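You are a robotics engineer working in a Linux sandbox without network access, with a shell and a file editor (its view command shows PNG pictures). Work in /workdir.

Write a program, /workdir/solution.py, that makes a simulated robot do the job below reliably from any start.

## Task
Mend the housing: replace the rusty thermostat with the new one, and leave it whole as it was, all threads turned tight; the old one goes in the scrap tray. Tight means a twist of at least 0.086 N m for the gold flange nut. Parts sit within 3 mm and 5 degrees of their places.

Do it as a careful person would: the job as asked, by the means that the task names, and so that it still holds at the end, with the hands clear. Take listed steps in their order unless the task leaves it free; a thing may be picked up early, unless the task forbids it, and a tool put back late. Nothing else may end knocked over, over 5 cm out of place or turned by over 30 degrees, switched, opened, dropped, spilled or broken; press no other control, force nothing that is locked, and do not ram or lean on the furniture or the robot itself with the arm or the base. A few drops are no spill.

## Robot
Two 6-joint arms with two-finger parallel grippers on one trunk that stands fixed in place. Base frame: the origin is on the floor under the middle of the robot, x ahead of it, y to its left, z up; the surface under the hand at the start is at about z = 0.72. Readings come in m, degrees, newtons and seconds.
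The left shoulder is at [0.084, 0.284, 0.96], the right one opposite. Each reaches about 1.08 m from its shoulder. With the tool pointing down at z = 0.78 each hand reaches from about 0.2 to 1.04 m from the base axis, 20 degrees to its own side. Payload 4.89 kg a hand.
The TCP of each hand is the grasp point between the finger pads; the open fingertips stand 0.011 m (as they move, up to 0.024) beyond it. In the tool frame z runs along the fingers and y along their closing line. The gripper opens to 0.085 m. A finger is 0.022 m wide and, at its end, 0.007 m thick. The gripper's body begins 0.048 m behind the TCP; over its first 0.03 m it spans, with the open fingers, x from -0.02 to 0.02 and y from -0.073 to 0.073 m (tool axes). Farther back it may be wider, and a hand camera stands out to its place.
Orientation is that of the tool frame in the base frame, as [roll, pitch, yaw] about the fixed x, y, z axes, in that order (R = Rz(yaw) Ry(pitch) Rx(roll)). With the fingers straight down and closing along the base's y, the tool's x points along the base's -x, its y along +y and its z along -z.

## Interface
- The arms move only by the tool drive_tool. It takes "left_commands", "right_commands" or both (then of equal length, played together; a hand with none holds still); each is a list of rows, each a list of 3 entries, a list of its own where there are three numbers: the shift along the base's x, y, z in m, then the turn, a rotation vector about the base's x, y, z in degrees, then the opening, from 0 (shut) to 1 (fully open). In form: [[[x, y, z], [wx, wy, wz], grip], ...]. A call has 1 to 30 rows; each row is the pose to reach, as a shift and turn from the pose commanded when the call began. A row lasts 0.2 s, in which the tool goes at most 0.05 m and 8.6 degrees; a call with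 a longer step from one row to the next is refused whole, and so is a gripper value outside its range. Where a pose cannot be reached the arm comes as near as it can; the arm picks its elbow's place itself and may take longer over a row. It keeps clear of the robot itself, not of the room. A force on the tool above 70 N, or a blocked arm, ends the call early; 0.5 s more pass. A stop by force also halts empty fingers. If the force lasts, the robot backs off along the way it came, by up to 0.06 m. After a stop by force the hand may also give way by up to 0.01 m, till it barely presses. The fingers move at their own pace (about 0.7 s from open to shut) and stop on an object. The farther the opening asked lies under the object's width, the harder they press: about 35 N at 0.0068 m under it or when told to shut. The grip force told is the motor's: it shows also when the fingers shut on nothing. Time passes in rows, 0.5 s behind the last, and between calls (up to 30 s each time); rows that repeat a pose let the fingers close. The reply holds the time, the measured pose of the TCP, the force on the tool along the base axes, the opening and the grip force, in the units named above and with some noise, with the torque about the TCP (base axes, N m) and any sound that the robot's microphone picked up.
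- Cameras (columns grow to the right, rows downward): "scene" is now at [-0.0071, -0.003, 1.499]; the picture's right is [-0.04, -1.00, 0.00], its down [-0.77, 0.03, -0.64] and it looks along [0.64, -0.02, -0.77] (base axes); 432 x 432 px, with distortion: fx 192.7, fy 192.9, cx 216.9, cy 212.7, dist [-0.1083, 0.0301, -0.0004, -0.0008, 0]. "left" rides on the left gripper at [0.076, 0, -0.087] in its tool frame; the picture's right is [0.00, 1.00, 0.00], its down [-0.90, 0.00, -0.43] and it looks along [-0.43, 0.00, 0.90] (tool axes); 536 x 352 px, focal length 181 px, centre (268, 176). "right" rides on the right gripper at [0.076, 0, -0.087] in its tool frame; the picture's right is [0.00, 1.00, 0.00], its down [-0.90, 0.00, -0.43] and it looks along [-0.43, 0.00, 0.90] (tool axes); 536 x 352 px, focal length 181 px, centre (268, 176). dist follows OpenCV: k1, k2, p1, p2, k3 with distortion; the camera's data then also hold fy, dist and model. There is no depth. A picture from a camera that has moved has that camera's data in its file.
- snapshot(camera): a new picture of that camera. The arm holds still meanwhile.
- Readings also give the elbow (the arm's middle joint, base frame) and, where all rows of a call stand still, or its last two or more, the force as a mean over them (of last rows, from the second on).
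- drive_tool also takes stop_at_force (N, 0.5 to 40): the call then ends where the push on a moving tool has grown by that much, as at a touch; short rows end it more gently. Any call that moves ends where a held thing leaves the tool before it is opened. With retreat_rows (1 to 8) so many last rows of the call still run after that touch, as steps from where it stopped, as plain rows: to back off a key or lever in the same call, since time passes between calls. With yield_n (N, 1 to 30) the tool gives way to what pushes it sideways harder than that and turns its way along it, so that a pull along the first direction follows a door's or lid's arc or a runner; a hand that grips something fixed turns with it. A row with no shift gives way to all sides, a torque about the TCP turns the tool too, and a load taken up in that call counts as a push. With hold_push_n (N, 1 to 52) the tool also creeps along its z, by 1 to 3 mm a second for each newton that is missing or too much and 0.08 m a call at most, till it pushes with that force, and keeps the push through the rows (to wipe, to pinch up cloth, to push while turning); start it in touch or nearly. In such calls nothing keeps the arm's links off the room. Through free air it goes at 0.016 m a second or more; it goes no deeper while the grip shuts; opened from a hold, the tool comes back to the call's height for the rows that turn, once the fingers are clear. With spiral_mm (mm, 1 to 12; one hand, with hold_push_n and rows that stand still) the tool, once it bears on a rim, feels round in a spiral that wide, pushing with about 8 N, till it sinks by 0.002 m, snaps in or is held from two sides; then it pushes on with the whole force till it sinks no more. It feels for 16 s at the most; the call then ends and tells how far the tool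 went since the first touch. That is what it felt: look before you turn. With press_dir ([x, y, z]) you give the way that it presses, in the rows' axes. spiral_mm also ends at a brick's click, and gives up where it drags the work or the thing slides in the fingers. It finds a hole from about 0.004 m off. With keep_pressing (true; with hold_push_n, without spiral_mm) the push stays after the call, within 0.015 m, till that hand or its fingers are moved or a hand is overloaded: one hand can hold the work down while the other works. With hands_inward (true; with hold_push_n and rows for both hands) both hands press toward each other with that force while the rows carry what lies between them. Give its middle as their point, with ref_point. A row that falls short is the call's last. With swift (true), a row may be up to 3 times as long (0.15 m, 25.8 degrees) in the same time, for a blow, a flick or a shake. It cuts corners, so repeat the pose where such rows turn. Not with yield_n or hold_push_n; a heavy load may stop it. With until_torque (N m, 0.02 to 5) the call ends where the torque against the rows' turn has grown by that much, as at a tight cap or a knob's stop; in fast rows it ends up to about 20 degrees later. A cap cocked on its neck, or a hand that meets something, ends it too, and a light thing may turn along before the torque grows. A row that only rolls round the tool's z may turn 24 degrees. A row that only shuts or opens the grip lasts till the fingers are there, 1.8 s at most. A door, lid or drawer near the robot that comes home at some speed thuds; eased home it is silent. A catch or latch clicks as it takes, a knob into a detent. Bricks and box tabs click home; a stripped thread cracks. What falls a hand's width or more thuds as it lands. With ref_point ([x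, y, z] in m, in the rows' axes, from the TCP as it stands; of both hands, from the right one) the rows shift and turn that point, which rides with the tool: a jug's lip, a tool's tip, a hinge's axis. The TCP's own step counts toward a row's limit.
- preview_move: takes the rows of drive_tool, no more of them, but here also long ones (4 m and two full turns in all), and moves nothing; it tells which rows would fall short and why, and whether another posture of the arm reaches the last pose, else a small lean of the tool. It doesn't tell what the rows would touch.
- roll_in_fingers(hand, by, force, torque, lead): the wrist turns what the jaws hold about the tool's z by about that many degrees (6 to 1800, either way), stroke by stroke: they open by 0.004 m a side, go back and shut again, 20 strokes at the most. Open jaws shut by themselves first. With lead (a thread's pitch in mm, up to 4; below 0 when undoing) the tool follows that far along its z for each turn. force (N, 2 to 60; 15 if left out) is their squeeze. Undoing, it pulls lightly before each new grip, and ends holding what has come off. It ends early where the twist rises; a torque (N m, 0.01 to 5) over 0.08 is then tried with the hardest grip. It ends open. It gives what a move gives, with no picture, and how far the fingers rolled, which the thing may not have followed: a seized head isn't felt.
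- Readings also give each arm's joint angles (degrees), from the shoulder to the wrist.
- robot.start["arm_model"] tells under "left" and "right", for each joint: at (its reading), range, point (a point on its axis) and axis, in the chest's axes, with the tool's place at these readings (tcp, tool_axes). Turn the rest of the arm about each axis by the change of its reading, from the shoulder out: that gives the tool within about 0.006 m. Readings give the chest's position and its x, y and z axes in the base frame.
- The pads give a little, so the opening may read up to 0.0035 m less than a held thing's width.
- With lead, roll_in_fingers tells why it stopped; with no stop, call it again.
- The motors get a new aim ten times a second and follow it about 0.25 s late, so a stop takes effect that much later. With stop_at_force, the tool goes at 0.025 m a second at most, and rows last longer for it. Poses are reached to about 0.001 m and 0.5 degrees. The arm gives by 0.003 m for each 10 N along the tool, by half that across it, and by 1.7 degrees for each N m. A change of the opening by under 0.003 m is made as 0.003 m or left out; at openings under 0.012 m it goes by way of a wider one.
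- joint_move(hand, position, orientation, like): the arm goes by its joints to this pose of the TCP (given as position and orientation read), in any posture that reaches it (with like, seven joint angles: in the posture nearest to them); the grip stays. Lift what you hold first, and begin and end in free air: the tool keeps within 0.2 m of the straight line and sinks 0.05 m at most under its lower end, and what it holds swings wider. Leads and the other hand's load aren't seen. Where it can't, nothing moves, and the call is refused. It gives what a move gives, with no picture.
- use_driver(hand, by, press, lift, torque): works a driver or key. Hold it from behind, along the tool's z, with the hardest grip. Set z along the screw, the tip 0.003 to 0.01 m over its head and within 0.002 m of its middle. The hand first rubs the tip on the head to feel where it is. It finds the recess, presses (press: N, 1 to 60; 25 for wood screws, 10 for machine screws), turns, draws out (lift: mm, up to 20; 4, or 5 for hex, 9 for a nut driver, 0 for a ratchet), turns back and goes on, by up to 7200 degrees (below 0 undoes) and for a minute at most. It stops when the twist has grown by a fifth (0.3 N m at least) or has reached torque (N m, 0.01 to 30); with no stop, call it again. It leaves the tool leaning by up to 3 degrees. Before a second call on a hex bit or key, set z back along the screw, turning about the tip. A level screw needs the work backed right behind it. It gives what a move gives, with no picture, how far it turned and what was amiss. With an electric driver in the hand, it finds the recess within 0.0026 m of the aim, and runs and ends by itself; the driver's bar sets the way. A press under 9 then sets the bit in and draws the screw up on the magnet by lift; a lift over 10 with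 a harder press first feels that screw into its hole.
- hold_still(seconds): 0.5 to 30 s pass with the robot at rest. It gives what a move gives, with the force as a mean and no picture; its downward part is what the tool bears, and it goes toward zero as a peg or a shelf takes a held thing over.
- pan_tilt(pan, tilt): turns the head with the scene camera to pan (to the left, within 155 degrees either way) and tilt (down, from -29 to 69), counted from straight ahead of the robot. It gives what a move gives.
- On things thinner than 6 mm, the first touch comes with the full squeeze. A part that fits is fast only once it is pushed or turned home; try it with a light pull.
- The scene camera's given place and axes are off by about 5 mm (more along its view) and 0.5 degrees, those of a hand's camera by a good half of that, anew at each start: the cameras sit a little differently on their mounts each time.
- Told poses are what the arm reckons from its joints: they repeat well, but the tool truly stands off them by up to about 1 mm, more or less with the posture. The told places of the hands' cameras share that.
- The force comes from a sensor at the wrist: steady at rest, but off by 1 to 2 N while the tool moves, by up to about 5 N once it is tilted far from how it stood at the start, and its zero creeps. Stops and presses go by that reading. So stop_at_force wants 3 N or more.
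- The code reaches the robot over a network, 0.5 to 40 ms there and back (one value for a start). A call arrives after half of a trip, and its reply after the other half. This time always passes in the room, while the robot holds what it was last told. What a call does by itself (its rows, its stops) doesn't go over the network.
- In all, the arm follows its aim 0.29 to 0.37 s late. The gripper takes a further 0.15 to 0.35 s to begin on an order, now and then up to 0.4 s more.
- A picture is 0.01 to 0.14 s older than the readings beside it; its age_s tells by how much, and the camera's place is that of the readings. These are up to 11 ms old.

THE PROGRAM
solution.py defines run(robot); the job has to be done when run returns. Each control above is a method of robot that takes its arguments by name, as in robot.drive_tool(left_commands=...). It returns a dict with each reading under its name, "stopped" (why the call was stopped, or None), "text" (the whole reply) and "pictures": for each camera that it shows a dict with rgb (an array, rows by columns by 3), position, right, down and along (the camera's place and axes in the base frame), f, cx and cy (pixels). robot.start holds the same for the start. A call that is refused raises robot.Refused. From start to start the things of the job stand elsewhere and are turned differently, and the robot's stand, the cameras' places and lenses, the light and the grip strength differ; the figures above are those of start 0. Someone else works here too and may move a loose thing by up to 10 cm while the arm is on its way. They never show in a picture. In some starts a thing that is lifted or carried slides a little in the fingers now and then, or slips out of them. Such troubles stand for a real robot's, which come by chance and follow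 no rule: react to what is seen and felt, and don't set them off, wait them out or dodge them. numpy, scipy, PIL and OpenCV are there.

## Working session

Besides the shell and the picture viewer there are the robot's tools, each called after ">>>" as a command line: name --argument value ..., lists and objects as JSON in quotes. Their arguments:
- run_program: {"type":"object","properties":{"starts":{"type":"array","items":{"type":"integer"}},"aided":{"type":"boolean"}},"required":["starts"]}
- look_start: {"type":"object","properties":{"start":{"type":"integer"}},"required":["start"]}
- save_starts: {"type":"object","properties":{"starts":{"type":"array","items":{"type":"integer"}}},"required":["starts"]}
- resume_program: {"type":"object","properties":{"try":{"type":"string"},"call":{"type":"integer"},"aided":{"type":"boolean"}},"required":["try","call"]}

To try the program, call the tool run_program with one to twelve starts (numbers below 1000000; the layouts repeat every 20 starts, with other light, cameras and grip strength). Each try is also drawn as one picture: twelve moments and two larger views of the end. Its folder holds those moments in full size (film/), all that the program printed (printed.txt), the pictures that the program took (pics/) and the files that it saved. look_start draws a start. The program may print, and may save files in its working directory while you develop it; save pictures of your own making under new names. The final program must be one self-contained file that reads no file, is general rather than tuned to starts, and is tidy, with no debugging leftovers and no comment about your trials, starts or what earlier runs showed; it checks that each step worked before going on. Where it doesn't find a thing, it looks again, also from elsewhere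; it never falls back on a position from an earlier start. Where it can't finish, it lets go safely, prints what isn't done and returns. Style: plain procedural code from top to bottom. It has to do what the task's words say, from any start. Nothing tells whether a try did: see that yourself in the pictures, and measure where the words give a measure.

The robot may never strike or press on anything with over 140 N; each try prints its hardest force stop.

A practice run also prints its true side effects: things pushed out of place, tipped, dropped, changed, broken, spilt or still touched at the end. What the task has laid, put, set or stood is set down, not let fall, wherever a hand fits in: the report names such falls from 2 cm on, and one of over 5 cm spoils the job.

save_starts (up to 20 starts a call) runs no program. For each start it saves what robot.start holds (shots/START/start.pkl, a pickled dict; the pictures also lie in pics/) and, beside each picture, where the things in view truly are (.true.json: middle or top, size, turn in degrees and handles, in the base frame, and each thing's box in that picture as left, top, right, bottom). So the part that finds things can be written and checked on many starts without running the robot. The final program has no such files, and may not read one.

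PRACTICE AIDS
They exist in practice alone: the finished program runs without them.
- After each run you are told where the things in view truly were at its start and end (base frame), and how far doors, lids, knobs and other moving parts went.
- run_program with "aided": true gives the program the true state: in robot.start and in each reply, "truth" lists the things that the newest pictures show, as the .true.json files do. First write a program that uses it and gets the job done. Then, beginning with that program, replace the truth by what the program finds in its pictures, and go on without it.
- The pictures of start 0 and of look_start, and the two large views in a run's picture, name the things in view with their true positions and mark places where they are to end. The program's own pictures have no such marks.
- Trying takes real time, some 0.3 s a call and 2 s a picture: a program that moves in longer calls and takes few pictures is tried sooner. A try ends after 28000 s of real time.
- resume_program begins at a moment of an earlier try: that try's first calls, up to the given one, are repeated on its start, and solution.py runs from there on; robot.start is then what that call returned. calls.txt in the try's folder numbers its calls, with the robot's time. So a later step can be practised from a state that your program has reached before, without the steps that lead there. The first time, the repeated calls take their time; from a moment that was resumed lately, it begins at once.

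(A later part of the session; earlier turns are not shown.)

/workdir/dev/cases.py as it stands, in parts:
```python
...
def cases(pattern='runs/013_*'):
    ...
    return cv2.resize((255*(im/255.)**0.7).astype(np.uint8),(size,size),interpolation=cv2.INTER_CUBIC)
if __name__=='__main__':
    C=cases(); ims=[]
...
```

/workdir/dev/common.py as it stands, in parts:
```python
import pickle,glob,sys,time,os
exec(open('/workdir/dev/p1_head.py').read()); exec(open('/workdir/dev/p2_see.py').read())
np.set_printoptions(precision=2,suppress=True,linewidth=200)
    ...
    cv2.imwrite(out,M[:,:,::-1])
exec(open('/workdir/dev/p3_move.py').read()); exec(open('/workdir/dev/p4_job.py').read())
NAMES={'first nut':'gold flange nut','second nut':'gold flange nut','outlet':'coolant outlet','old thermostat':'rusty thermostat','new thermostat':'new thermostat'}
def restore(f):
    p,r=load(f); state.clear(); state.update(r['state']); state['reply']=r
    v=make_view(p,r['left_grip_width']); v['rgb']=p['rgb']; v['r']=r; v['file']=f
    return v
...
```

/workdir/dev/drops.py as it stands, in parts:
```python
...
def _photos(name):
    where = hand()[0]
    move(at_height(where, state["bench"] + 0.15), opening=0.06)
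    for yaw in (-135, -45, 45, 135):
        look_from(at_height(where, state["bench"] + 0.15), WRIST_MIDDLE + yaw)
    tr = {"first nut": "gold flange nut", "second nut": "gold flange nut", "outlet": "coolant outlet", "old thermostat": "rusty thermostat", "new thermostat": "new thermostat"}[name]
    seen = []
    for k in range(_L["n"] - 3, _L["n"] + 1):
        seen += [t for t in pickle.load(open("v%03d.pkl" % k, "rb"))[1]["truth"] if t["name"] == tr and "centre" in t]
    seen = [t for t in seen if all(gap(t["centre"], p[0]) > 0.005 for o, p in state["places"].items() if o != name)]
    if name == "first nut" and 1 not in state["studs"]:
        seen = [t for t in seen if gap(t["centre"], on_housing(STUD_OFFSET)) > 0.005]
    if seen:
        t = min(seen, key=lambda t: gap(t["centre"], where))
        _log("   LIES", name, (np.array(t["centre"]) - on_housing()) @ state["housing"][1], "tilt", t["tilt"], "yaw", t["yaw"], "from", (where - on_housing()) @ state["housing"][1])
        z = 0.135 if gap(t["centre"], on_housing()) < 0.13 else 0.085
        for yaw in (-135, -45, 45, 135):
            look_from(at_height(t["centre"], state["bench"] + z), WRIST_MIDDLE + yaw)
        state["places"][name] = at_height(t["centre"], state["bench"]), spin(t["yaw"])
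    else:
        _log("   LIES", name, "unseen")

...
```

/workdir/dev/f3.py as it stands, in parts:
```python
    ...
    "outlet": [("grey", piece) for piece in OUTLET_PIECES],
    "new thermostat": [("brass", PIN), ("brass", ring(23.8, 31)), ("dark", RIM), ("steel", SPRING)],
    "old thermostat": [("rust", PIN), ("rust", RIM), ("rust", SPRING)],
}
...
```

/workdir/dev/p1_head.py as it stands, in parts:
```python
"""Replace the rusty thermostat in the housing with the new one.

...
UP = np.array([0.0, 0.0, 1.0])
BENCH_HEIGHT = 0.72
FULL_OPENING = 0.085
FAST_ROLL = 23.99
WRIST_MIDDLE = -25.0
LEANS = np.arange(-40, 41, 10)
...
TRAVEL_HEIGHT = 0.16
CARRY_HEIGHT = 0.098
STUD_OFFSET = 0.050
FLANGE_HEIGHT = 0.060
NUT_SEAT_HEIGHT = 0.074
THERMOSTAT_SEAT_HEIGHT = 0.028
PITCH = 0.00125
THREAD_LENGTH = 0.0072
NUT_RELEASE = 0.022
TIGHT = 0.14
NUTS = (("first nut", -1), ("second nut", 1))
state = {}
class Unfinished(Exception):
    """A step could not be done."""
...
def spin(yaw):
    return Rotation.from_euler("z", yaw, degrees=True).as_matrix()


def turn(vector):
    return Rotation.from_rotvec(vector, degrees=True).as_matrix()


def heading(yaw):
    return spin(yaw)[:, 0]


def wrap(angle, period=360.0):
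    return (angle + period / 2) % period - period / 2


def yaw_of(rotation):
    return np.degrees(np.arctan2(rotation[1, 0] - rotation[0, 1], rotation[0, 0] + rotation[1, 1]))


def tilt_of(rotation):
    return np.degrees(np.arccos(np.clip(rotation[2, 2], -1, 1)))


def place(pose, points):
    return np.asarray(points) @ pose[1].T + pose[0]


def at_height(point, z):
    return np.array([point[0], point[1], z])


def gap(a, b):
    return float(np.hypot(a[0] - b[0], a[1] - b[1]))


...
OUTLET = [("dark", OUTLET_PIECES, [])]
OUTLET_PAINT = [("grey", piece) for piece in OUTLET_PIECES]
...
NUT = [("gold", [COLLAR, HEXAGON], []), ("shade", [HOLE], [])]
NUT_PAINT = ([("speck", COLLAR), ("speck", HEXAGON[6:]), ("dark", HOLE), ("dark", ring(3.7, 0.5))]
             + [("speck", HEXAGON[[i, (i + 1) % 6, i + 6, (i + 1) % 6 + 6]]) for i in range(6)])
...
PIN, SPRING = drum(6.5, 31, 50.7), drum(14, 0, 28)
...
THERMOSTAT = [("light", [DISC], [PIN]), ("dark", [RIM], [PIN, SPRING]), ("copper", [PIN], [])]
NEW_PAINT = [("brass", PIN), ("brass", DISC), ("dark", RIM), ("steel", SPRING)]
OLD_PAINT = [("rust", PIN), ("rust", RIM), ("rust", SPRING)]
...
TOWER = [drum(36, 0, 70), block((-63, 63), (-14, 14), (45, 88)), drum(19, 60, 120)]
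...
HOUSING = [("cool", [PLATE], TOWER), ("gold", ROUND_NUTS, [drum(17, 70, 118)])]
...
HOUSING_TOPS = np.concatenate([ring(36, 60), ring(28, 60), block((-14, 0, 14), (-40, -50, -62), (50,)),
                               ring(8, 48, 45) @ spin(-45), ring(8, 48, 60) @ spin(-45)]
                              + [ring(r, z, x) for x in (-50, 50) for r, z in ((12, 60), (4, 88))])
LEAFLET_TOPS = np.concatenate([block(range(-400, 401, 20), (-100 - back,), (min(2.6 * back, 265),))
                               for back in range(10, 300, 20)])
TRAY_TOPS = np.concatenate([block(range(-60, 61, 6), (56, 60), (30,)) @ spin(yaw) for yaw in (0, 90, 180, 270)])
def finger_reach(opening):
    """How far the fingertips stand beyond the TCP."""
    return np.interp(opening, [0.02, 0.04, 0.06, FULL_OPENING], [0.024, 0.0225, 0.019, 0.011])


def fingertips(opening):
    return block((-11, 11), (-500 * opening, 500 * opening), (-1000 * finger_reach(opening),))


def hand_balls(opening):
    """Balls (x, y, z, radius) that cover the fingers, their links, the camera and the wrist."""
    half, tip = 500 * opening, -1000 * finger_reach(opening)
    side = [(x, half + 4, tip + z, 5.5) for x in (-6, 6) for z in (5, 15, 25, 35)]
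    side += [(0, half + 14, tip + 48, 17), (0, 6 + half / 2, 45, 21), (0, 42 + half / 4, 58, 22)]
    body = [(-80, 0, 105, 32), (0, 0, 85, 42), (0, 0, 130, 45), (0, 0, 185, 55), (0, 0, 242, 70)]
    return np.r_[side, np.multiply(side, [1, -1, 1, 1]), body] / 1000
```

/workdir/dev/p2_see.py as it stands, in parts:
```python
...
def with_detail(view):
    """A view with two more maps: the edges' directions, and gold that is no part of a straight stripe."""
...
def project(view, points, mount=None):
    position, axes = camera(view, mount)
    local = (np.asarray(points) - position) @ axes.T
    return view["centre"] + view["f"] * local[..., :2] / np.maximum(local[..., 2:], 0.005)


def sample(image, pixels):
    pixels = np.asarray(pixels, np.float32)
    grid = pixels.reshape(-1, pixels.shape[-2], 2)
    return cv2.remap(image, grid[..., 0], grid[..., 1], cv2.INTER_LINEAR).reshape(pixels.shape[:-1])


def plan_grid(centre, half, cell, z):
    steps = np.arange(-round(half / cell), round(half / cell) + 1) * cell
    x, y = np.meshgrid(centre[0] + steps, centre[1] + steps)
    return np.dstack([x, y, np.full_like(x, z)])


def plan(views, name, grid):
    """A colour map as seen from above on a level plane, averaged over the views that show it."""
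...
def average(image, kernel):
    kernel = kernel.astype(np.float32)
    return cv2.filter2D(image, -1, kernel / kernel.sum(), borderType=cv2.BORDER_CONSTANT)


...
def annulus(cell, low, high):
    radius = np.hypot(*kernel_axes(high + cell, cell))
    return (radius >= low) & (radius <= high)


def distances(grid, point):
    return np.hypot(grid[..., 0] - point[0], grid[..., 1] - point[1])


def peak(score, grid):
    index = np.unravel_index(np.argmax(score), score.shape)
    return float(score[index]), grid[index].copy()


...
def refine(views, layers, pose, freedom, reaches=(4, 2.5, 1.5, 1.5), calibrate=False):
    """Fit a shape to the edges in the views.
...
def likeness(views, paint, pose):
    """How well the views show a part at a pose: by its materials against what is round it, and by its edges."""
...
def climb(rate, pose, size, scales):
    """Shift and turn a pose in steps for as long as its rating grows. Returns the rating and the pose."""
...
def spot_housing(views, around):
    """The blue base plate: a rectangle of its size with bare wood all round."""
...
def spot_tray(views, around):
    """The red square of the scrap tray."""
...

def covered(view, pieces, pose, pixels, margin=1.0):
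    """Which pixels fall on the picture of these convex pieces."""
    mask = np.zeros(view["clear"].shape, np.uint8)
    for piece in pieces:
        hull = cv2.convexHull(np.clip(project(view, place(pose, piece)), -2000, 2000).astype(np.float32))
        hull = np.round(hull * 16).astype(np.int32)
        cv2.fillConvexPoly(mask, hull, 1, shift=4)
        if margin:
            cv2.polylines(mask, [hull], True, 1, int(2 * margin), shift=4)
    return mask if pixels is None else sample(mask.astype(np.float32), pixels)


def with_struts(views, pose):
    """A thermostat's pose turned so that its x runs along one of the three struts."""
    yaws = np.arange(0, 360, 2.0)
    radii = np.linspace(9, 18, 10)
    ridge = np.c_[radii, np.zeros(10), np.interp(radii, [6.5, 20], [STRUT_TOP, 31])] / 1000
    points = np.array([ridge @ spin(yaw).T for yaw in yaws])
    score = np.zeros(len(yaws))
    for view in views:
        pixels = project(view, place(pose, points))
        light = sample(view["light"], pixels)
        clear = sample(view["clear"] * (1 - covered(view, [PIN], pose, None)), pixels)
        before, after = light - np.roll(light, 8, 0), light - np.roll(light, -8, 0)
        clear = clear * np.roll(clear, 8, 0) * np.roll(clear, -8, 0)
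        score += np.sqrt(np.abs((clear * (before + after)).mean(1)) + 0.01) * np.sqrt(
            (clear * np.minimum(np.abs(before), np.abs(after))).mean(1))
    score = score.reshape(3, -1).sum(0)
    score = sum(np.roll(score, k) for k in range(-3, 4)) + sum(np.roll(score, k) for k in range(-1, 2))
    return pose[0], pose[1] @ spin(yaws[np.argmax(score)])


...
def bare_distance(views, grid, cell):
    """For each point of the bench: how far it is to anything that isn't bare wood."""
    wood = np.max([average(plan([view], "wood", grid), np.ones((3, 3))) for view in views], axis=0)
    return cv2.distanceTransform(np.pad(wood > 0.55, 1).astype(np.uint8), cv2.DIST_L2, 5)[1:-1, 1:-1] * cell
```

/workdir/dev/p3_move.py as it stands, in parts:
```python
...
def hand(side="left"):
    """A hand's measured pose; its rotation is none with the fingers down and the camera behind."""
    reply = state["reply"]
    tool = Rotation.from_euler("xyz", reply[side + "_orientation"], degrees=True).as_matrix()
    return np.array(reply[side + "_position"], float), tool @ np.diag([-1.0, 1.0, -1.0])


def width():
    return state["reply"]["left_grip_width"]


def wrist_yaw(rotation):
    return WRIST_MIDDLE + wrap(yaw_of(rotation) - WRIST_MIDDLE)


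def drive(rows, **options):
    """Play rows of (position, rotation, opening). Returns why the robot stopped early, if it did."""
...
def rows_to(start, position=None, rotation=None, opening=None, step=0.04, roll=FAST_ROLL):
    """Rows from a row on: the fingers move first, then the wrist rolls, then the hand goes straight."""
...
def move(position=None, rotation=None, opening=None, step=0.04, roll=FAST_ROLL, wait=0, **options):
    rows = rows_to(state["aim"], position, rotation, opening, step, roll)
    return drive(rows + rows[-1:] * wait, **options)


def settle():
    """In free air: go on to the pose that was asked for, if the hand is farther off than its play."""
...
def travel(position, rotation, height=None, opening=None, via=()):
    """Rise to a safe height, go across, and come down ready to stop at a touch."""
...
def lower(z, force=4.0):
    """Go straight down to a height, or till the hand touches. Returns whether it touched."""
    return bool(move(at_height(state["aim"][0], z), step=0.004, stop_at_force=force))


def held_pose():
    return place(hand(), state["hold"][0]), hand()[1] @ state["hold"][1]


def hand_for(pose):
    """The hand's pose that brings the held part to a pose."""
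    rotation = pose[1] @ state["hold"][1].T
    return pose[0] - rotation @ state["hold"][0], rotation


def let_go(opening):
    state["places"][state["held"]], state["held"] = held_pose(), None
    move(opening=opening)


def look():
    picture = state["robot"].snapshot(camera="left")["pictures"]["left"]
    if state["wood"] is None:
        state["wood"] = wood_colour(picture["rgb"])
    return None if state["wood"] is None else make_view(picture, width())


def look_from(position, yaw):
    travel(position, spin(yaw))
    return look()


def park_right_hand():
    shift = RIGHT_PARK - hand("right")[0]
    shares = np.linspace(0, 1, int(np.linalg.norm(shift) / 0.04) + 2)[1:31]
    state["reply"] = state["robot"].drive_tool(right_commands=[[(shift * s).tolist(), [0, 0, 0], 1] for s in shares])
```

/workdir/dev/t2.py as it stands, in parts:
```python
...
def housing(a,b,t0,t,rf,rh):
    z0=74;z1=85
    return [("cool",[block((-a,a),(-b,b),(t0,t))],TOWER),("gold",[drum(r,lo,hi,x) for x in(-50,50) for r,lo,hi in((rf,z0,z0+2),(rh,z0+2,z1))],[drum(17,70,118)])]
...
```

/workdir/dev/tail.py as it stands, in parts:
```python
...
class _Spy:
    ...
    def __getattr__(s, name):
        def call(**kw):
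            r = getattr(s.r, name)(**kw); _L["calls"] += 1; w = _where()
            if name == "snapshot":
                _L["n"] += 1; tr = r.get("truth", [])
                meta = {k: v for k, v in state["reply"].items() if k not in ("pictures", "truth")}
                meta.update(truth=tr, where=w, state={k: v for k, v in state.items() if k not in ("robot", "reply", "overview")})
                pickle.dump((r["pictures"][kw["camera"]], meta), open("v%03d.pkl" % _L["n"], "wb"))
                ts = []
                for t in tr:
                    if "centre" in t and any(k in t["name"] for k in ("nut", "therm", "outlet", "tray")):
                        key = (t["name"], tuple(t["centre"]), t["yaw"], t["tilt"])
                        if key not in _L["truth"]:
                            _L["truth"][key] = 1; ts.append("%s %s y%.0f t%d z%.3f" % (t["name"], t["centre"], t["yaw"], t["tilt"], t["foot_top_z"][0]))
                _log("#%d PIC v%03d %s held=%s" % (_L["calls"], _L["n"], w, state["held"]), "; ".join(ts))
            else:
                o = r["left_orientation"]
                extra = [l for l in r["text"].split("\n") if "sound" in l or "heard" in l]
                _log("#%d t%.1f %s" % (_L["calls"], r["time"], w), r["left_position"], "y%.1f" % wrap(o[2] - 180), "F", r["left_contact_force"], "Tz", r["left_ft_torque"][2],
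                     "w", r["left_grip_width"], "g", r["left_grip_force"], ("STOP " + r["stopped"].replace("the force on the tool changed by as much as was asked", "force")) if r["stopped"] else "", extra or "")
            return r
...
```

```bash
cd /workdir && cat > dev/p4_job.py <<'E'


# ---------------------------------------------------------------- looking for the parts

# grip: the TCP's height on an upright part, and width: the fingers' opening on it there.
# side: where along its axis a lying part is taken, and how wide it is there.
# rests: the tilts and rolls in which a part can lie; levels: the heights its middle can then have.
KINDS = {
    "nut": dict(layers=NUT, score=score_nut, cell=0.001, period=60, radius=0.009, size=0.008, middle=0.005,
                grip=0.0272, width=0.0128, opening=0.026, hover=0.040, side=(0.004, 0.017),
                rests=((0, 0), (103, 0), (96, 30), (180, 0)), levels=(0.008, 0.065, 0.086)),
    "outlet": dict(layers=OUTLET, score=score_outlet, cell=0.002, period=180, radius=0.061, size=0.028, middle=0.022,
                   grip=0.055, width=0.0328, opening=0.052, hover=0.045, side=(0.038, 0.030),
                   rests=((0, 0), (109, 28), (109, -28)), levels=(0.024, 0.085)),
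    "thermostat": dict(layers=THERMOSTAT, score=score_thermostat, cell=0.002, period=120, radius=0.026, size=0.020,
                       middle=0.027, grip=0.067, width=0.0140, opening=0.030, hover=0.035, side=(0.030, 0.052),
                       rests=((0, 0), (69, 0), (125, 0)), levels=(0.026, 0.055, 0.085)),
}
PAINTS = {"first nut": NUT_PAINT, "second nut": NUT_PAINT, "outlet": OUTLET_PAINT,
          "old thermostat": OLD_PAINT, "new thermostat": NEW_PAINT}


def kind_of(name):
    return KINDS[name.split()[-1]]


def corners(name, pose):
    return place(pose, np.concatenate([piece for _, piece in PAINTS[name]]))


def others(name):
    return [(other, pose) for other, pose in state["places"].items() if other != name]


def on_housing(x=0.0, y=0.0, z=0.0):
    return place(state["housing"], [x, y, z])


def work_yaw():
    """The hand's yaw with the fingers closing along the line of the studs."""
    return yaw_of(state["housing"][1]) - 90


def clearance(name, pose, opening):
    """How far the hand at a pose, and on its way straight down to it, keeps from all but the named part."""
    tops = [place(state["housing"], np.r_[HOUSING_TOPS, LEAFLET_TOPS]), place(state["tray"], TRAY_TOPS)]
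    tops = np.concatenate(tops + [corners(other, at) for other, at in others(name)])
    balls = hand_balls(opening)
    apart = place(pose, balls[:, :3])[:, None] - tops
    apart[..., 2] = np.maximum(apart[..., 2], 0)
    return float((np.linalg.norm(apart, axis=2) - balls[:, 3:]).min())


def room_to_roll(name, position, opening):
    return min(clearance(name, (position, spin(yaw)), opening) for yaw in range(0, 360, 30))


def overview(number=0):
    """A picture of the bench round the housing; each number is another point of view."""
    along, back, yaw = ((-0.10, 0.045, 0), (-0.03, 0.0, -50), (-0.17, 0.06, 40), (0.0, 0.10, 10))[number % 4]
    state["overview"] = look_from(on_housing(along, back, 0.29), work_yaw() + yaw)
    return state["overview"]


def find_housing():
    for target, yaw in (((0.62, 0.06), -45), ((0.7, 0.15), 0), ((0.55, -0.15), -90), ((0.6, 0.3), 30)):
        view = look_from(at_height(target, BENCH_HEIGHT + 0.33), yaw)
        score, pose = spot_housing([view], target) if view else (0, None)
        if score > 0.2:
            state["housing"] = pose[0], spin(WRIST_MIDDLE + 90 + wrap(yaw_of(pose[1]) - WRIST_MIDDLE - 90, 180))
            return
    raise Unfinished("the housing was not found")


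def feel_bench():
    """Touch a bare spot of the bench with the fingertips to learn its height."""
    overview()
    spot, reach = free_spot("first nut"), finger_reach(0.02)
    travel(spot + (reach + 0.02) * UP, spin(work_yaw()), opening=0.02)
    if not lower(spot[2] + reach - 0.02):
        raise Unfinished("the bench was not where it seemed to be")
    state["bench"] = hand()[0][2] - reach
    state["housing"] = at_height(state["housing"][0], state["bench"]), state["housing"][1]
    move(hand()[0] + 0.1 * UP)
    move(opening=0.06)


def measure_housing():
    """Fit the housing and the camera's mount to several pictures, and return these."""
    views = [state["overview"]]
    for yaws in ((90, 0, -90), (-45, 45)):
        views += [look_from(on_housing(z=TRAVEL_HEIGHT), work_yaw() + yaw) for yaw in yaws]
        pose, support = refine(views, HOUSING, state["housing"], [10, 10, 0, 0, 0, 5], (7, 5, 3, 2, 1.5, 1.5), True)
        if support > 0.45:
            state["housing"] = pose
            return views
    raise Unfinished("the housing could not be measured")


def locate_tray(views=()):
    for number in range(-len(views), 4):
        score, pose = spot_tray([views[number] if number < 0 else overview(number)], on_housing())
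        if score > 0.42:
            state["tray"] = pose
            return
    raise Unfinished("the scrap tray was not found")


def free_spot(name):
    """A bare place on the near side of the housing, with room for the part and the hand."""
    cell, radius = 0.004, kind_of(name)["radius"]
    grid = plan_grid(on_housing(), 0.35, cell, state["bench"])
    limits = [bare_distance([state["overview"]], grid, cell) - max(radius + 0.015, 0.04),
              distances(grid, on_housing()) - 0.115]
    limits += [distances(grid, on_housing(side * STUD_OFFSET)) - 0.095 for _, side in NUTS]
    limits += [distances(grid, spot) - 0.04 for spot in state["bad spots"]]
    for other, pose in others(name):
        if pose[0][2] < state["bench"] + 0.02:
            limits.append(distances(grid, pose[0]) - radius - kind_of(other)["radius"] - 0.04)
        elif other == "outlet" and "new thermostat" in state["spares"]:
            limits.append(distances(grid, free_spot(other)) - 0.11)
    room = np.min(limits, axis=0)
    beyond = np.maximum((grid - on_housing()) @ heading(work_yaw()), 0)
    score = 10 * np.minimum(room, 0) + np.minimum(room, 0.015) - 0.3 * distances(grid, on_housing()) - beyond
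    return peak(score, grid)[1]


def recognise(name, views, around, half):
    """The pose of an upright part on the bench within some distance of a point, or None."""
    kind = kind_of(name)
    grid = plan_grid(around, half + kind["radius"] + 0.012, kind["cell"], state["bench"])
    allowed = distances(grid, around) <= half
    allowed &= sample(covered(views[0], TOWER, state["housing"]), project(views[0], grid + kind["middle"] * UP)) < 0.5
    for other, pose in others(name):
        allowed &= distances(grid, pose[0]) > min(kind_of(other)["radius"], 0.034) + 0.005
    peaks = [peak(score * allowed, grid) + (yaw,) for score, yaw in kind["score"](views, grid, kind["cell"])]
    best, found = 0.3, None
    for score, position, yaw in sorted(peaks, key=lambda item: -item[0])[:3]:
        if score > 0.15:
            freedom = [4, 4, 0, 0, 0, 10 if name == "outlet" else 0]
            pose, support = refine(views, kind["layers"], (position, spin(yaw)), freedom)
            if support > best:
                best, found = support, pose
    return found


def search(name, views=()):
    """Look for an upright part all round the housing, from one point of view after another."""
    for number in range(-len(views), 4):
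        view = views[number] if number < 0 else overview(number)
        last = state["places"].get(name, state["housing"])[0]
        pose = recognise(name, [view], last, 0.13) or recognise(name, [view], on_housing(), 0.35)
        if pose:
            return pose
    return None


def grip_pose(name, pose):
    """The hand's pose that holds an upright part."""
    kind = kind_of(name)
    return pose[0] + kind["grip"] * UP, spin(work_yaw() + wrap(yaw_of(pose[1]) - 90 - work_yaw(), kind["period"]))


def aside(rotation, angle):
    """The hand rolled by an angle, toward the middle of the wrist's range."""
    yaw = wrist_yaw(rotation)
    return spin(yaw + (angle if yaw < WRIST_MIDDLE else -angle))


def stands_free(name, pose):
    """Whether a part stands upright on the bench with room for the hand all round."""
    kind = kind_of(name)
    return (tilt_of(pose[1]) < 6 and pose[0][2] < state["bench"] + 0.0035
            and room_to_roll(name, pose[0] + kind["grip"] * UP, kind["opening"]) > 0)


def locate(name):
    """Bring the open hand over a loose part and measure its pose, following it if it was moved."""
    kind, known = kind_of(name), state["places"][name]
    for _ in range(6):
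        if not stands_free(name, known):
            break
        position, rotation = grip_pose(name, known)
        travel(position + (kind["hover"] + 0.02) * UP, aside(rotation, 70), opening=kind["opening"])
        views = [look()]
        move(position + kind["hover"] * UP, rotation)
        views.append(look())
        early, late = (recognise(name, [view], known[0], 0.03) for view in views)
        if early and late and gap(early[0], late[0]) < 0.002 and gap(late[0], known[0]) < 0.012:
            pose = recognise(name, views, late[0], 0.004) or late
            if name.endswith("nut"):
                pose = pose[0], known[1]
            state["places"][name] = with_struts(views, pose) if name.endswith("thermostat") else pose
            return state["places"][name]
        known = late or search(name)
        if not known:
            break
        state["places"][name] = known
    raise Astray


# ---------------------------------------------------------------- looking for a part that has fallen

def look_round(name, point, height):
    """Four pictures round a point, from a height or as near to it as the hand has room."""
    position, views = at_height(point, height), []
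    while room_to_roll(name, position, 0.04) < 0.01:
        position = position + 0.01 * UP
    for yaw in WRIST_MIDDLE + np.array([-135, -45, 45, 135]):
        travel(position, spin(yaw), position[2] if views else None, 0.04)
        views.append(with_detail(look()))
    return views


def likely_spots(name, views, around, half):
    """Points at which the views agree on a patch of the part's material and size, the best first."""
    kind, spots = kind_of(name), []
    size, cell = kind["size"], kind["size"] / 6
    for level in kind["levels"]:
        grid = plan_grid(around, half + 2 * size, cell, state["bench"] + level)
        material = plan(views, PAINTS[name][0][0], grid)
        score = average(material, annulus(cell, 0, size)) - average(material, annulus(cell, 1.5 * size, 2.2 * size))
        score *= (distances(grid, around) < half) & (distances(grid, on_housing()) < (0.07 if level > 0.03 else 1))
        for other, pose in others(name):
            apart = np.linalg.norm(grid - place(pose, kind_of(other)["middle"] * UP), axis=2)
            score *= apart > kind_of(other)["size"] + 0.004
        for _ in range(6):
            spots.append(peak(score, grid))
            score *= distances(grid, spots[-1][1]) > max(0.8 * size, half / 15)
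    spots.sort(key=lambda spot: -spot[0])
    return [point for score, point in spots[:6] if score > max(0.35 * spots[0][0], 0.03)]


def sightings(name, views, around, half):
    """Ratings and poses of a part, lying in any way, within some distance of a point; the best first."""
    kind, found = kind_of(name), []
    rests = kind["rests"][1:] if name in state["felt wrong"] else kind["rests"]

    def by_foot(pose):
        return place(pose, -kind["middle"] * UP), pose[1]

    def rate(pose):
        tilt = tilt_of(pose[1])
        oddness = 0.003 * min(abs(tilt - rest) for rest, _ in rests) + 0.15 * (tilt > 140)
        return likeness(views, PAINTS[name], by_foot(pose)) - oddness

    for spot in likely_spots(name, views, around, half):
        tries = []
        for tilt, roll in rests:
            poses = [(spot, spin(yaw) @ turn([tilt, 0, 0]) @ spin(roll)) for yaw in range(0, 360, 20)]
            tries += [climb(rate, pose, kind["size"], [0.25]) for pose in sorted(poses, key=rate)[-3 if tilt % 180 else -1:]]
        tries.sort(key=lambda item: -item[0])
        found.append(max((climb(rate, pose, kind["size"], [0.12, 0.06]) for _, pose in tries[:2]), key=lambda item: item[0]))
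    return [(score, by_foot(pose)) for score, pose in sorted(found, key=lambda item: -item[0])]


def find_astray(name):
    """Look for a part where it was last, then all over the bench, and measure from close by how it lies."""
    kind = kind_of(name)
    for around in [state["places"][name][0]] + [on_housing(*at) for at in ((-0.2, 0.08), (0.1, 0.08), (-0.05, -0.03))]:
        views = look_round(name, around, state["bench"] + TRAVEL_HEIGHT)
        for score, pose in sightings(name, views, around, 0.3)[:2]:
            if score > 0.45:
                middle = place(pose, kind["middle"] * UP)
                close = look_round(name, middle, corners(name, pose)[:, 2].max() + 0.045)
                for score, pose in sightings(name, close, middle, 1.5 * kind["size"])[:1]:
                    if score > 0.7:
                        state["felt wrong"].discard(name)
                        state["places"][name] = pose
                        return pose
    raise Unfinished(f"the {name} is lost")


# ---------------------------------------------------------------- taking and putting

def hold_upright(name, foot_height):
    """Note that the fingers hold an upright part on their middle line."""
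    state["held"], state["hold"] = name, ((foot_height - hand()[0][2]) * UP, spin(90))


def check_hold():
    """Look at the outlet in the fingers: its ears show if it has turned. Returns False if it has slid far."""
    if state["held"] != "outlet":
        return True
    seen, support = refine([look()], OUTLET, held_pose(), [3, 3, 3, 0, 0, 10], (8, 5, 3, 2, 1.5))
    slide = yaw_of(seen[1] @ held_pose()[1].T)
    if support > 0.4 and abs(slide) > 1.5:
        state["hold"] = state["hold"][0], state["hold"][1] @ spin(slide)
    return support > 0.4


def shut_on(name):
    """Shut the fingers. Returns whether they stop at the upright part's width."""
    move(opening=0.0)
    return kind_of(name)["width"] - 0.0012 < width() < kind_of(name)["width"] + 0.0026


def take(name, position, rotation):
    """From above a part: come down on it and shut the fingers. Returns whether they hold it."""
    move(at_height(position, position[2] + 0.016), rotation, step=0.02)
    settle()
    return not lower(position[2], 5.0) and shut_on(name)


def fetch(name):
    """Pick an upright part up from the bench. Gripping it from two sides in turn centres it."""
    kind, is_nut = kind_of(name), name.endswith("nut")
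    for _ in range(2):
        position, rotation = grip_pose(name, locate(name))
        held = take(name, position, aside(rotation, 60 if is_nut else 90))
        for _ in range(3):
            if held and is_nut and width() > kind["width"] + 0.0006:
                rotation = aside(rotation, 30)
            if held:
                move(opening=kind["width"] + 0.009, rotation=rotation)
                held = shut_on(name)
            if held and width() < kind["width"] + 0.0006:
                hold_upright(name, state["bench"])
                return
        on_collar = is_nut and 0.0158 < width() < 0.019
        move(position + kind["hover"] * UP, opening=kind["opening"], step=0.02)
    if on_collar:
        state["felt wrong"].add(name)
    raise Astray


def carry_height():
    """The hand's height at which it and the held part pass over the studs."""
    leaning = 0.025 if tilt_of(state["hold"][1]) > 1 else 0.0
    return state["bench"] + CARRY_HEIGHT + np.linalg.norm(corners(state["held"], state["hold"]), axis=1).max() + leaning


def lift():
    """Draw the gripped part straight up; if it holds fast, leave it where it is."""
    name, start = state["held"], state["aim"][0]
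    move(start + 0.004 * UP, step=0.002)
    if move(at_height(start, max(carry_height(), start[2] + 0.02)), step=0.01, stop_at_force=20):
        lower(start[2], 5.0)
        release()
        raise Astray


def best_lean(hold):
    """The hand's lean, about the closing line, that brings a part held in this way nearest to upright."""
    return min((turn([0, lean, 0]) for lean in LEANS), key=lambda lean: tilt_of(lean @ hold) + 0.3 * tilt_of(lean))


def plan_pick(name, pose, opening):
    """A pose of the hand that takes a part as it lies, has room, and leans so that the part can be stood up."""
    kind, axis, lying = kind_of(name), pose[1][:, 2], tilt_of(pose[1]) > 30
    along = kind["side"][0] if lying else kind["grip"] - finger_reach(kind["width"]) + 0.01
    floor, plans = corners(name, pose)[:, 2].min() + 0.001, []
    for yaw in np.degrees(np.arctan2(axis[1], axis[0])) + np.arange(0, 360, 15):
        askew = abs(spin(yaw)[:, 1] @ axis)
        if (lying and askew > 0.2) or abs(wrap(yaw - WRIST_MIDDLE)) > 140:
            continue
        for lean in LEANS:
            rotation = spin(yaw) @ turn([0, lean, 0])
            position = place(pose, along * UP) + rotation[:, 2] * (finger_reach(opening - 0.014) - 0.01)
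            position[2] += max(floor - place((position, rotation), fingertips(opening - 0.014))[:, 2].min(), 0)
            hold = rotation.T @ pose[1]
            left_over = 0 if name == "old thermostat" else tilt_of(best_lean(hold) @ hold)
            room = min(clearance(name, (position, rotation), opening), 0.006)
            plans.append((8000 * room - left_over - 0.3 * abs(lean) - 20 * askew, position, rotation))
    return max(plans, key=lambda item: item[0])[1:]


def pick_up(name, pose):
    """Pick a part up wherever and however it lies."""
    kind = kind_of(name)
    if tilt_of(pose[1]) <= 30:
        pose = pose[0], pose[1] if tilt_of(pose[1]) > 12 else spin(yaw_of(pose[1]))
    wide = kind["side"][1] if tilt_of(pose[1]) > 30 else kind["width"]
    position, rotation = plan_pick(name, pose, wide + 0.014)
    travel(position + 0.01 * UP, rotation, max(state["bench"] + TRAVEL_HEIGHT, position[2] + 0.07), wide + 0.014)
    if lower(position[2]):
        move(hand()[0] + 0.001 * UP)
    move(opening=0.0)
    if not 0.62 * wide < width() < wide + 0.004:
        move(hand()[0] + 0.03 * UP, opening=wide + 0.014, step=0.02)
        raise Astray
    position, rotation = hand()
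    state["held"], state["hold"] = name, ((pose[0] - position) @ rotation, rotation.T @ pose[1])
    lift()


def carry(position, rotation):
    """Bring the hand with its part above a position. A nut goes round the outlet's spigot."""
    start, via = state["aim"][0], []
    nearest = min(gap(start + share * (position - start), on_housing()) for share in np.linspace(0, 1, 30))
    if state["held"].endswith("nut") and nearest < STUD_OFFSET - 0.004:
        ends = sorted((start, position), key=lambda point: gap(point, on_housing()))
        side = state["housing"][1][:, 1]
        via = [ends[0] + 0.06 * side * (1 if (ends[1] - on_housing()) @ side > 0 else -1)]
    travel(at_height(position, carry_height()), rotation, carry_height(), via=via)


def release():
    """Open the fingers and lift them clear of the part."""
    hover = kind_of(state["held"])["hover"]
    let_go(width() + 0.016)
    move(state["aim"][0] + hover * UP, step=0.02)


def touch_down(height):
    """Lower the held part till it touches. Returns whether it does so on a surface at this height."""
    lowest = np.r_[corners(state["held"], held_pose()), place(hand(), fingertips(width()))][:, 2].min()
    goal = hand()[0][2] + height - lowest
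    return lower(goal - 0.015, 3.5) and hand()[0][2] < goal + 0.006


def lay_down(name):
    """Stand the held part on bare bench, as upright as the hand can lean."""
    lean = best_lean(state["hold"][1])
    for second_try in (False, True):
        spot, plans = free_spot(name), []
        for yaw in work_yaw() + np.array([0, 30, -30, 60, -60, 90, -90, 120, 150]):
            plans.append(hand_for((spot + 0.005 * UP, spin(yaw) @ lean @ state["hold"][1])))
        carry(*max(plans, key=lambda pose: min(clearance(name, pose, width() + 0.016), 0.012)))
        check_hold()
        if touch_down(spot[2]):
            release()
            position, rotation = state["places"][name]
            state["places"][name] = at_height(position, spot[2]), spin(yaw_of(rotation))
            return
        if second_try:
            release()
            raise Astray
        state["bad spots"].append(spot)
        overview()


def recover(name):
    """Find a part that has gone astray and see to it that it stands free on the bench."""
    for _ in range(4):
        pose = find_astray(name)
        if stands_free(name, pose):
            state["places"][name] = at_height(pose[0], state["bench"]), spin(yaw_of(pose[1]))
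            return
        pick_up(name, pose)
        lay_down(name)
    raise Unfinished(f"the {name} could not be stood up")


def seat(name, pose, rim):
    """Lower the held part into its place; where it comes down on the rim, feel round for the way in."""
    def touch(offset):
        position, rotation = hand_for(pose)
        move(at_height(position + offset, state["aim"][0][2]), rotation)
        settle()
        lower(position[2] - 0.005)
        return hand()[0][2] - position[2]

    carry(*hand_for(pose))
    offsets = [np.zeros(3)] + [r / 1000 * heading(a + 25 * r) for r in (1.2, 2.4) for a in range(0, 360, 60)]
    heights = []
    while len(heights) < len(offsets) and check_hold() and max(heights, default=0) < rim + 0.005:
        heights.append(touch(offsets[len(heights)]))
        if heights[-1] < rim / 3:
            return
        move(hand()[0] + 0.004 * UP)
    stepped = len(heights) == len(offsets) and np.ptp(heights) > rim / 2
    if not stepped or touch(offsets[np.argmin(heights)]) > min(heights) + 0.001:
        lay_down(name)
        raise Astray


def sits_at(name, pose):
    """Look at a part from two sides. Returns whether it sits at a pose."""
    kind = kind_of(name)
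    position = pose[0] + (kind["grip"] + kind["hover"]) * UP
    views = [look_from(position, work_yaw() + yaw, position[2]) for yaw in (50, -50)]
    seen, support = refine(views, kind["layers"], pose, [3, 3, 3, 4, 4, 5 if name == "outlet" else 0])
    return support > 0.4 and gap(seen[0], pose[0]) < 0.002 and abs(seen[0][2] - pose[0][2]) < 0.003 and tilt_of(seen[1]) < 4


# ---------------------------------------------------------------- the threads

def stroke_ends():
    middle = WRIST_MIDDLE - 10 + wrap(work_yaw() - WRIST_MIDDLE + 10, 60)
    return middle - 119.9, middle + 119.9


def regrip(position, yaw):
    """Open a little, roll back and take the nut again."""
    rows = rows_to(state["aim"], position, spin(yaw), NUT_RELEASE)
    drive(rows + rows_to(rows[-1], opening=0.0))
    if not 0.0115 < width() < 0.0155:
        move(position + 0.03 * UP, opening=NUT_RELEASE, step=0.02)
        raise Astray


def comes_off(name):
    """Pull lightly on the gripped nut. If it comes along, it is held from then on."""
    before = state["aim"][0].copy(), hand()[0][2]
    move(before[0] + 0.003 * UP, wait=1)
    if hand()[0][2] < before[1] + 0.0017:
        move(before[0])
        return False
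    hold_upright(name, hand()[0][2] - KINDS["nut"]["grip"])
    return True


def unscrew(name):
    """Turn a nut off its stud, feeling meanwhile where the stud stands, and end holding it."""
    first, last = stroke_ends()
    grip, felt = KINDS["nut"]["grip"], []
    position, top = state["places"][name][0] + grip * UP, state["bench"] + NUT_SEAT_HEIGHT + THREAD_LENGTH + grip
    travel(position + 0.025 * UP, spin(first), opening=0.024)
    if not take(name, position, spin(first)):
        raise Unfinished(f"the {name} could not be gripped")
    for _ in range(16):
        felt.append(hand()[0])
        move(rotation=spin(last))
        felt.append(hand()[0])
        position = at_height(np.mean(felt[-8:], axis=0), min(position[2] + PITCH * (last - first) / 360, top))
        state["studs"][name] = at_height(position, state["bench"])
        if position[2] > top - 0.0003 and comes_off(name):
            move(at_height(position, carry_height()), step=0.01)
            return
        regrip(position, first)
    raise Unfinished(f"the {name} did not come off")


def twist():
    return state["reply"]["left_ft_torque"][2]


def tighten(zero):
    """Turn on in small steps. Returns whether the nut then holds against the wanted twist."""
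    twists = [0.0]
    for step in range(14):
        move(rotation=spin(wrist_yaw(state["aim"][1]) - (2.5 if twists[-1] < TIGHT - 0.03 else 1.2)), wait=1)
        twists.append(twist() - zero)
        if np.mean(twists[-2:]) > TIGHT:
            return True
        if step > 3 and np.mean(twists[-3:]) < 0.04:
            break
    return False


def screw_on(name):
    """Set the held nut on its stud and turn it tight."""
    last, first = stroke_ends()
    stud, grip = state["studs"][name], KINDS["nut"]["grip"]
    seat(name, (stud + (NUT_SEAT_HEIGHT + THREAD_LENGTH) * UP, spin(work_yaw() + 90)), 0.006)
    let_go(NUT_RELEASE)
    zero = twist()
    bottom = stud[2] + NUT_SEAT_HEIGHT + grip
    z, yaw = min(hand()[0][2], bottom + THREAD_LENGTH + 0.001) - 0.001, first
    for stroke in range(16):
        regrip(at_height(stud, max(z, bottom)), yaw)
        z -= PITCH * (first - last) / 360
        near_end = z < bottom - 0.0005
        if move(rotation=spin(last), roll=8 if near_end else FAST_ROLL, until_torque=0.1 if near_end else 0.15):
            if wrist_yaw(state["aim"][1]) > last + 30 and tighten(zero):
                break
        elif stroke == 2 and comes_off(name):
            lay_down(name)
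            raise Astray
        yaw = first - (first - wrist_yaw(state["aim"][1]) + 1) % 60 + 1
    else:
        raise Unfinished(f"the {name} did not get tight")
    state["places"][name] = at_height(stud, max(z, bottom) - grip), spin(0)
    move(hand()[0] + 0.035 * UP, opening=NUT_RELEASE, step=0.02)
    if z > bottom + 0.002:
        unscrew(name)
        lay_down(name)
        raise Astray


# ---------------------------------------------------------------- the job

def lift_out(name):
    """Take the outlet or the thermostat from its place in the middle of the housing."""
    kind, foot = kind_of(name), state["seats"][name][0]
    position = foot + kind["grip"] * UP
    travel(position + kind["hover"] * UP, spin(work_yaw()), opening=kind["opening"])
    if not take(name, position, spin(work_yaw())):
        move(position + kind["hover"] * UP, opening=kind["opening"], step=0.02)
        raise Astray
    hold_upright(name, foot[2])
    lift()


def note_seats():
    """Where the parts sit in the housing, which is best known by its studs once these have been felt."""
    if state["studs"]:
        first, second = (state["studs"][name] for name, _ in NUTS)
        state["housing"] = (first + second) / 2, spin(np.degrees(np.arctan2(*(second - first)[1::-1])))
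    for name, height in (("outlet", FLANGE_HEIGHT), ("old thermostat", THERMOSTAT_SEAT_HEIGHT)):
        state["places"][name] = state["seats"][name] = on_housing(z=height), state["housing"][1]


def note_struts():
    """The new thermostat is to point its struts as the old one does, to the nearest sixth of a turn."""
    position, rotation = state["seats"]["old thermostat"]
    views = [look_from(on_housing(z=0.135), work_yaw() + yaw, state["bench"] + 0.135) for yaw in (-70, 0)]
    turned = wrap(yaw_of(with_struts(views, (position, rotation))[1] @ rotation.T), 120)
    state["seats"]["new thermostat"] = position, rotation @ spin(60 * round(turned / 60))


def scrap(name):
    """Set the held part down in the tray, following the tray if it was moved."""
    for _ in range(6):
        floor, upright = state["tray"][0] + 0.004 * UP, spin(wrist_yaw(state["aim"][1]))
        carry(floor, upright)
        locate_tray([look()])
        if gap(state["tray"][0], floor) < 0.008 and touch_down(floor[2]):
            release()
            return
    raise Unfinished(f"the {name} could not be put in the tray")


def fit(name):
    """Put the held part in its place in the housing and see that it sits there."""
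    seat(name, state["seats"][name], 0.027 if name == "outlet" else 0.003)
    release()
    if not sits_at(name, state["seats"][name]):
        raise Astray


def handle(name, get, put):
    """Get a part and put it where it goes. If it goes astray, find it and go on from there."""
    for attempt in range(8):
        try:
            if attempt == 0:
                get(name)
            elif put is scrap:
                pick_up(name, find_astray(name))
            else:
                recover(name)
                if put is lay_down:
                    return
                fetch(name)
            put(name)
            return
        except Astray:
            print(f"Looking for the {name} again.")
    raise Unfinished(f"the {name} could not be brought to its place")


def mend():
    park_right_hand()
    find_housing()
    feel_bench()
    views = measure_housing()
    locate_tray(views[:1])
    note_seats()
    for name, side in NUTS:
        state["places"][name] = on_housing(side * STUD_OFFSET, 0, NUT_SEAT_HEIGHT), spin(0)
    spare = search("new thermostat", views)
    if not spare:
        raise Unfinished("the new thermostat was not found")
    state["places"]["new thermostat"] = spare

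    for name, _ in NUTS:
        handle(name, unscrew, lay_down)
    note_seats()
    locate_tray([overview()])
    handle("outlet", lift_out, lay_down)
    note_struts()
    handle("old thermostat", lift_out, scrap)
    handle("new thermostat", fetch, fit)
    state["spares"].clear()
    handle("outlet", fetch, fit)
    for name, _ in NUTS:
        handle(name, fetch, screw_on)


def stand_clear():
    """Set down what the fingers hold, open them and lift the hand."""
    if state["held"]:
        try:
            lay_down(state["held"])
        except (Unfinished, Astray):
            state["held"] = None
            lower(state["bench"])
    move(opening=width() + 0.01)
    move(hand()[0] + 0.05 * UP, step=0.02)
    move(at_height(hand()[0], state["bench"] + 0.29))


def run(robot):
    state.clear()
    state.update({"robot": robot, "reply": robot.start, "wood": None, "mount": np.zeros(6), "bench": BENCH_HEIGHT,
                  "held": None, "places": {}, "seats": {}, "studs": {}, "bad spots": [], "felt wrong": set(),
                  "spares": ["new thermostat"]})
    state["aim"] = hand() + (FULL_OPENING,)
    try:
        mend()
        print("The housing is mended.")
    except (Unfinished, robot.Refused) as trouble:
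        print("Not done:", trouble)
    stand_clear()
E
python3 - <<'E'
p=open('/workdir/dev/p2_see.py').read()
old=p[p.index('def covered('):p.index('def with_struts')]
new='''def covered(view, pieces, pose):
    """Which pixels fall on the picture of these convex pieces."""
    mask = np.zeros(view["clear"].shape, np.uint8)
    for piece in pieces:
        hull = cv2.convexHull(np.clip(project(view, place(pose, piece)), -2000, 2000).astype(np.float32))
        cv2.fillConvexPoly(mask, np.round(hull * 16).astype(np.int32), 1, shift=4)
    return cv2.dilate(mask, np.ones((3, 3), np.uint8)).astype(np.float32)


'''
p=p.replace(old,new).replace('covered(view, [PIN], pose, None)','covered(view, [PIN], pose)')
open('/workdir/dev/p2_see.py','w').write(p)
p=open('/workdir/dev/p3_move.py').read()
p=p.replace('''def look_from(position, yaw):
    travel(position, spin(yaw))''','''def look_from(position, yaw, height=None):
    travel(position, spin(yaw), height)''')
open('/workdir/dev/p3_move.py','w').write(p)
E
cat > dev/f4.py <<'E'
from cases import *
def setup(c,which):
    vs=[with_detail(restore(f)) for f in c[which]]
    state['felt wrong']=set(); P={}
    T={}
    for v in vs:
        for t in v['r']['truth']:
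            if 'centre' in t: T[(t['name'],tuple(np.round(t['centre'],2)))]=t
    k=0
    for t in T.values():
        if np.linalg.norm(t['centre']-c['centre'])<0.004: continue
        n={'gold flange nut':'nut','coolant outlet':'outlet','rusty thermostat':'old thermostat','new thermostat':'new thermostat'}.get(t['name'])
        if n:
            k+=1; n='%d %s'%(k,n); P[n]=(np.array(t['centre'])-{'nut':.0055,'outlet':.029,'thermostat':.0255}[n.split()[-1]]*UP,np.eye(3))
    state['places']=P
    return vs
def one(a):
    i,c,which=a; vs=setup(c,which); kind=kind_of(c['name']); t=time.time()
    around=np.array(vs[0]['r']['left_position'])
    res=sightings(c['name'],vs,around,0.3 if which=='far' else 1.5*kind['size'])
    o=[]
    for s,p in res:
        m=place(p,kind['middle']*UP); d=np.linalg.norm(m-c['centre'])*1000
        o.append('%.2f/t%.0f/%s'%(s,tilt_of(p[1]),'ok' if d<kind['size']*600 else str(np.round((m-on_housing())@state['housing'][1]*1000).astype(int)).replace(' ',',').replace(',,',',').replace(',,',',')))
    return '%2d %s t%d far%.0f | '%(i,c['name'],c['tilt'],1000*gap(around,c['centre']))+' '.join(o[:4])+' %.0fs'%(time.time()-t)
if __name__=='__main__':
    from multiprocessing import Pool
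    cv2.setNumThreads(1)
    J=[(i,c,sys.argv[1]) for i,c in enumerate(cases()) if len(sys.argv)<3 or sys.argv[2] in c['name']]
    with Pool(2) as p:
        for l in p.imap(one,J): print(l,flush=True)
E
OMP_NUM_THREADS=1 python3 dev/f4.py far
```

```text
 0 first nut t0 far29 | 1.27/t0/ok 0.61/t126/[,100,-187,8] 0.56/t114/[105,-5,3] 0.47/t120/[33,26,86] 14s
 1 second nut t0 far187 | 1.02/t0/ok 0.64/t93/[103,199,6] 0.53/t87/[101,185,6] 0.49/t105/[111,103,6] 13s
 2 outlet t109 far31 | 1.19/t106/ok 1.19/t106/ok 1.18/t106/ok 0.50/t109/[-260,242,12] 11s
 3 first nut t0 far31 | 1.41/t0/ok 0.55/t116/[102,-3,6] 0.45/t119/[35,25,84] 0.42/t34/[51,20,67] 14s
 4 second nut t0 far17 | 0.67/t114/[,199,-103,18] 0.62/t96/[107,208,0] 0.62/t102/[106,51,3] 0.57/t103/[,190,-125,14] 15s
 5 outlet t0 far58 | 1.09/t0/ok 0.78/t0/ok 0.59/t5/[-4,-1,40] 0.59/t7/[-5,2,40] 11s
 6 first nut t0 far38 | 1.39/t4/ok 0.67/t123/[,98,-146,8] 0.50/t75/[99,-4,8] 0.50/t124/[50,19,66] 12s
 7 second nut t0 far24 | 0.97/t6/ok 0.72/t106/[,197,-102,17] 0.59/t105/[,104,-145,9] 0.56/t97/[112,-37,0] 15s
 8 outlet t109 far76 | 0.79/t107/ok 0.51/t109/[-321,243,12] 0.42/t108/[132,9,20] 0.22/t0/[-108,319,31] 9s
 9 first nut t0 far1 | 1.43/t0/ok 1.08/t5/[-50,1,79] 0.69/t95/[,197,-122,17] 0.61/t109/[,101,-235,8] 15s
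10 second nut t101 far134 | 1.07/t103/ok 0.67/t86/[104,202,6] 0.62/t110/[110,106,0] 0.55/t96/[,103,-127,10] 14s
11 old thermostat t69 far73 | 1.39/t69/ok 1.05/t122/ok 0.99/t0/ok 0.98/t128/ok 8s
12 new thermostat t69 far66 | 0.58/t69/[,192,-113,26] 0.36/t119/[,89,-143,22] 0.33/t120/[,86,-79,26] 0.31/t123/[,86,-220,26] 10s
13 outlet t7 far43 | 1.02/t10/ok 0.85/t8/ok 0.46/t0/[-182,231,41] 0.43/t107/[-15,18,67] 11s
14 first nut t0 far37 | 1.34/t0/ok 0.59/t0/[43,7,85] 0.53/t85/[100,-75,6] 0.45/t109/[31,27,65] 14s
15 second nut t103 far17 | 1.18/t98/ok 0.70/t104/[111,107,-6] 0.70/t89/[101,201,6] 0.55/t93/[102,-68,8] 15s
16 outlet t0 far24 | 1.34/t0/ok 1.33/t0/ok 1.32/t0/ok 0.46/t4/[-299,250,24] 11s
17 first nut t0 far34 | 1.34/t0/ok 0.70/t34/[,99,-130,8] 0.57/t103/[105,-6,3] 0.44/t126/[52,21,65] 14s
18 second nut t96 far35 | 1.04/t97/ok 0.64/t87/[104,202,4] 0.63/t103/[,105,-128,7] 0.49/t118/[108,168,6] 15s
19 outlet t0 far55 | 1.00/t0/ok 0.98/t0/ok 0.67/t0/[-8,0,50] 0.44/t109/[-186,236,24] 10s
20 first nut t0 far11 | 1.28/t0/ok 0.62/t124/[100,-76,6] 0.51/t103/[,99,-17,9] 0.46/t118/[101,-96,4] 14s
21 second nut t0 far57 | 1.28/t4/ok 0.67/t101/[102,-97,0] 0.62/t103/[110,204,6] 0.58/t103/[,195,-102,16] 16s
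22 old thermostat t4 far58 | 1.31/t4/ok 1.31/t6/ok 1.29/t8/ok 0.69/t64/[138,8,26] 8s
23 new thermostat t0 far55 | 1.59/t0/ok 0.63/t69/[,194,-113,26] 0.38/t125/[,89,-103,21] 0.36/t74/[108,61,1] 11s
24 outlet t0 far56 | 1.27/t0/ok 1.27/t0/ok 0.47/t110/[-141,246,24] 0.46/t109/[-134,242,34] 11s
25 first nut t96 far67 | 1.08/t88/ok 0.54/t123/[,99,-129,8] 0.49/t119/[,100,-182,8] 0.48/t102/[,98,-13,10] 13s
26 second nut t0 far147 | 1.18/t0/ok 0.67/t94/[103,201,6] 0.60/t108/[110,106,-1] 0.57/t86/[,104,-134,8] 15s
27 old thermostat t6 far63 | 1.39/t5/ok 1.39/t5/ok 1.38/t7/ok 0.33/t15/[,49,-28,85] 9s
28 new thermostat t6 far6 | 1.56/t7/ok 0.36/t133/[,77,-186,26] 0.35/t133/[,77,-206,26] 0.35/t133/[,77,-144,26] 10s
29 outlet t109 far176 | 1.01/t109/ok 0.95/t108/ok 0.75/t20/[,2,-2,62] 0.75/t15/[,1,2,53] 11s
30 first nut t0 far0 | 1.45/t0/ok 0.60/t101/[,200,-123,16] 0.58/t103/[,103,-230,8] 0.56/t108/[102,199,5] 15s
31 second nut t0 far56 | 1.29/t0/ok 0.64/t101/[103,201,5] 0.53/t96/[,102,-132,10] 0.53/t95/[,194,-123,17] 15s
32 old thermostat t69 far79 | 1.17/t68/ok 0.62/t138/ok 0.40/t0/[-365,-24,23] 0.30/t125/[-223,360,26] 8s
33 new thermostat t69 far108 | 0.68/t70/[,195,-112,26] 0.41/t69/[,96,-160,24] 0.37/t67/[,102,-139,16] 0.37/t118/[106,-76,9] 10s
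34 outlet t0 far68 | 1.36/t0/ok 1.35/t0/ok 0.99/t137/[-284,-21,7] 0.43/t0/[-227,238,34] 10s
35 first nut t0 far18 | 1.32/t7/ok 0.63/t0/[-136,-259,8] 0.38/t95/[100,-14,8] 0.35/t20/[34,31,88] 13s
36 second nut t101 far187 | 1.00/t102/ok 0.66/t87/[100,198,8] 0.63/t75/[,-8,-228,12] 0.61/t97/[,106,-133,8] 14s
37 old thermostat t94 far132 | 1.06/t93/ok 1.01/t85/ok 0.51/t124/[-117,159,26] 0.46/t119/[136,3,26] 8s
38 new thermostat t0 far0 | 1.89/t0/ok 1.89/t1/ok 1.89/t2/ok 0.66/t69/[,193,-115,26] 11s
39 outlet t0 far62 | 1.19/t0/ok 1.19/t0/ok 0.59/t119/ok 0.44/t111/[-256,231,26] 10s
40 first nut t0 far59 | 1.34/t0/ok 0.54/t118/[,98,-90,8] 0.50/t115/[,101,-183,8] 0.47/t103/[,99,-20,8] 14s
41 second nut t0 far59 | 1.24/t0/ok 0.67/t90/[103,200,7] 0.66/t105/[110,106,-2] 0.54/t95/[,102,-126,10] 14s
42 outlet t109 far101 | 1.32/t108/ok 1.31/t106/ok 1.31/t108/ok 0.77/t17/ok 11s
```

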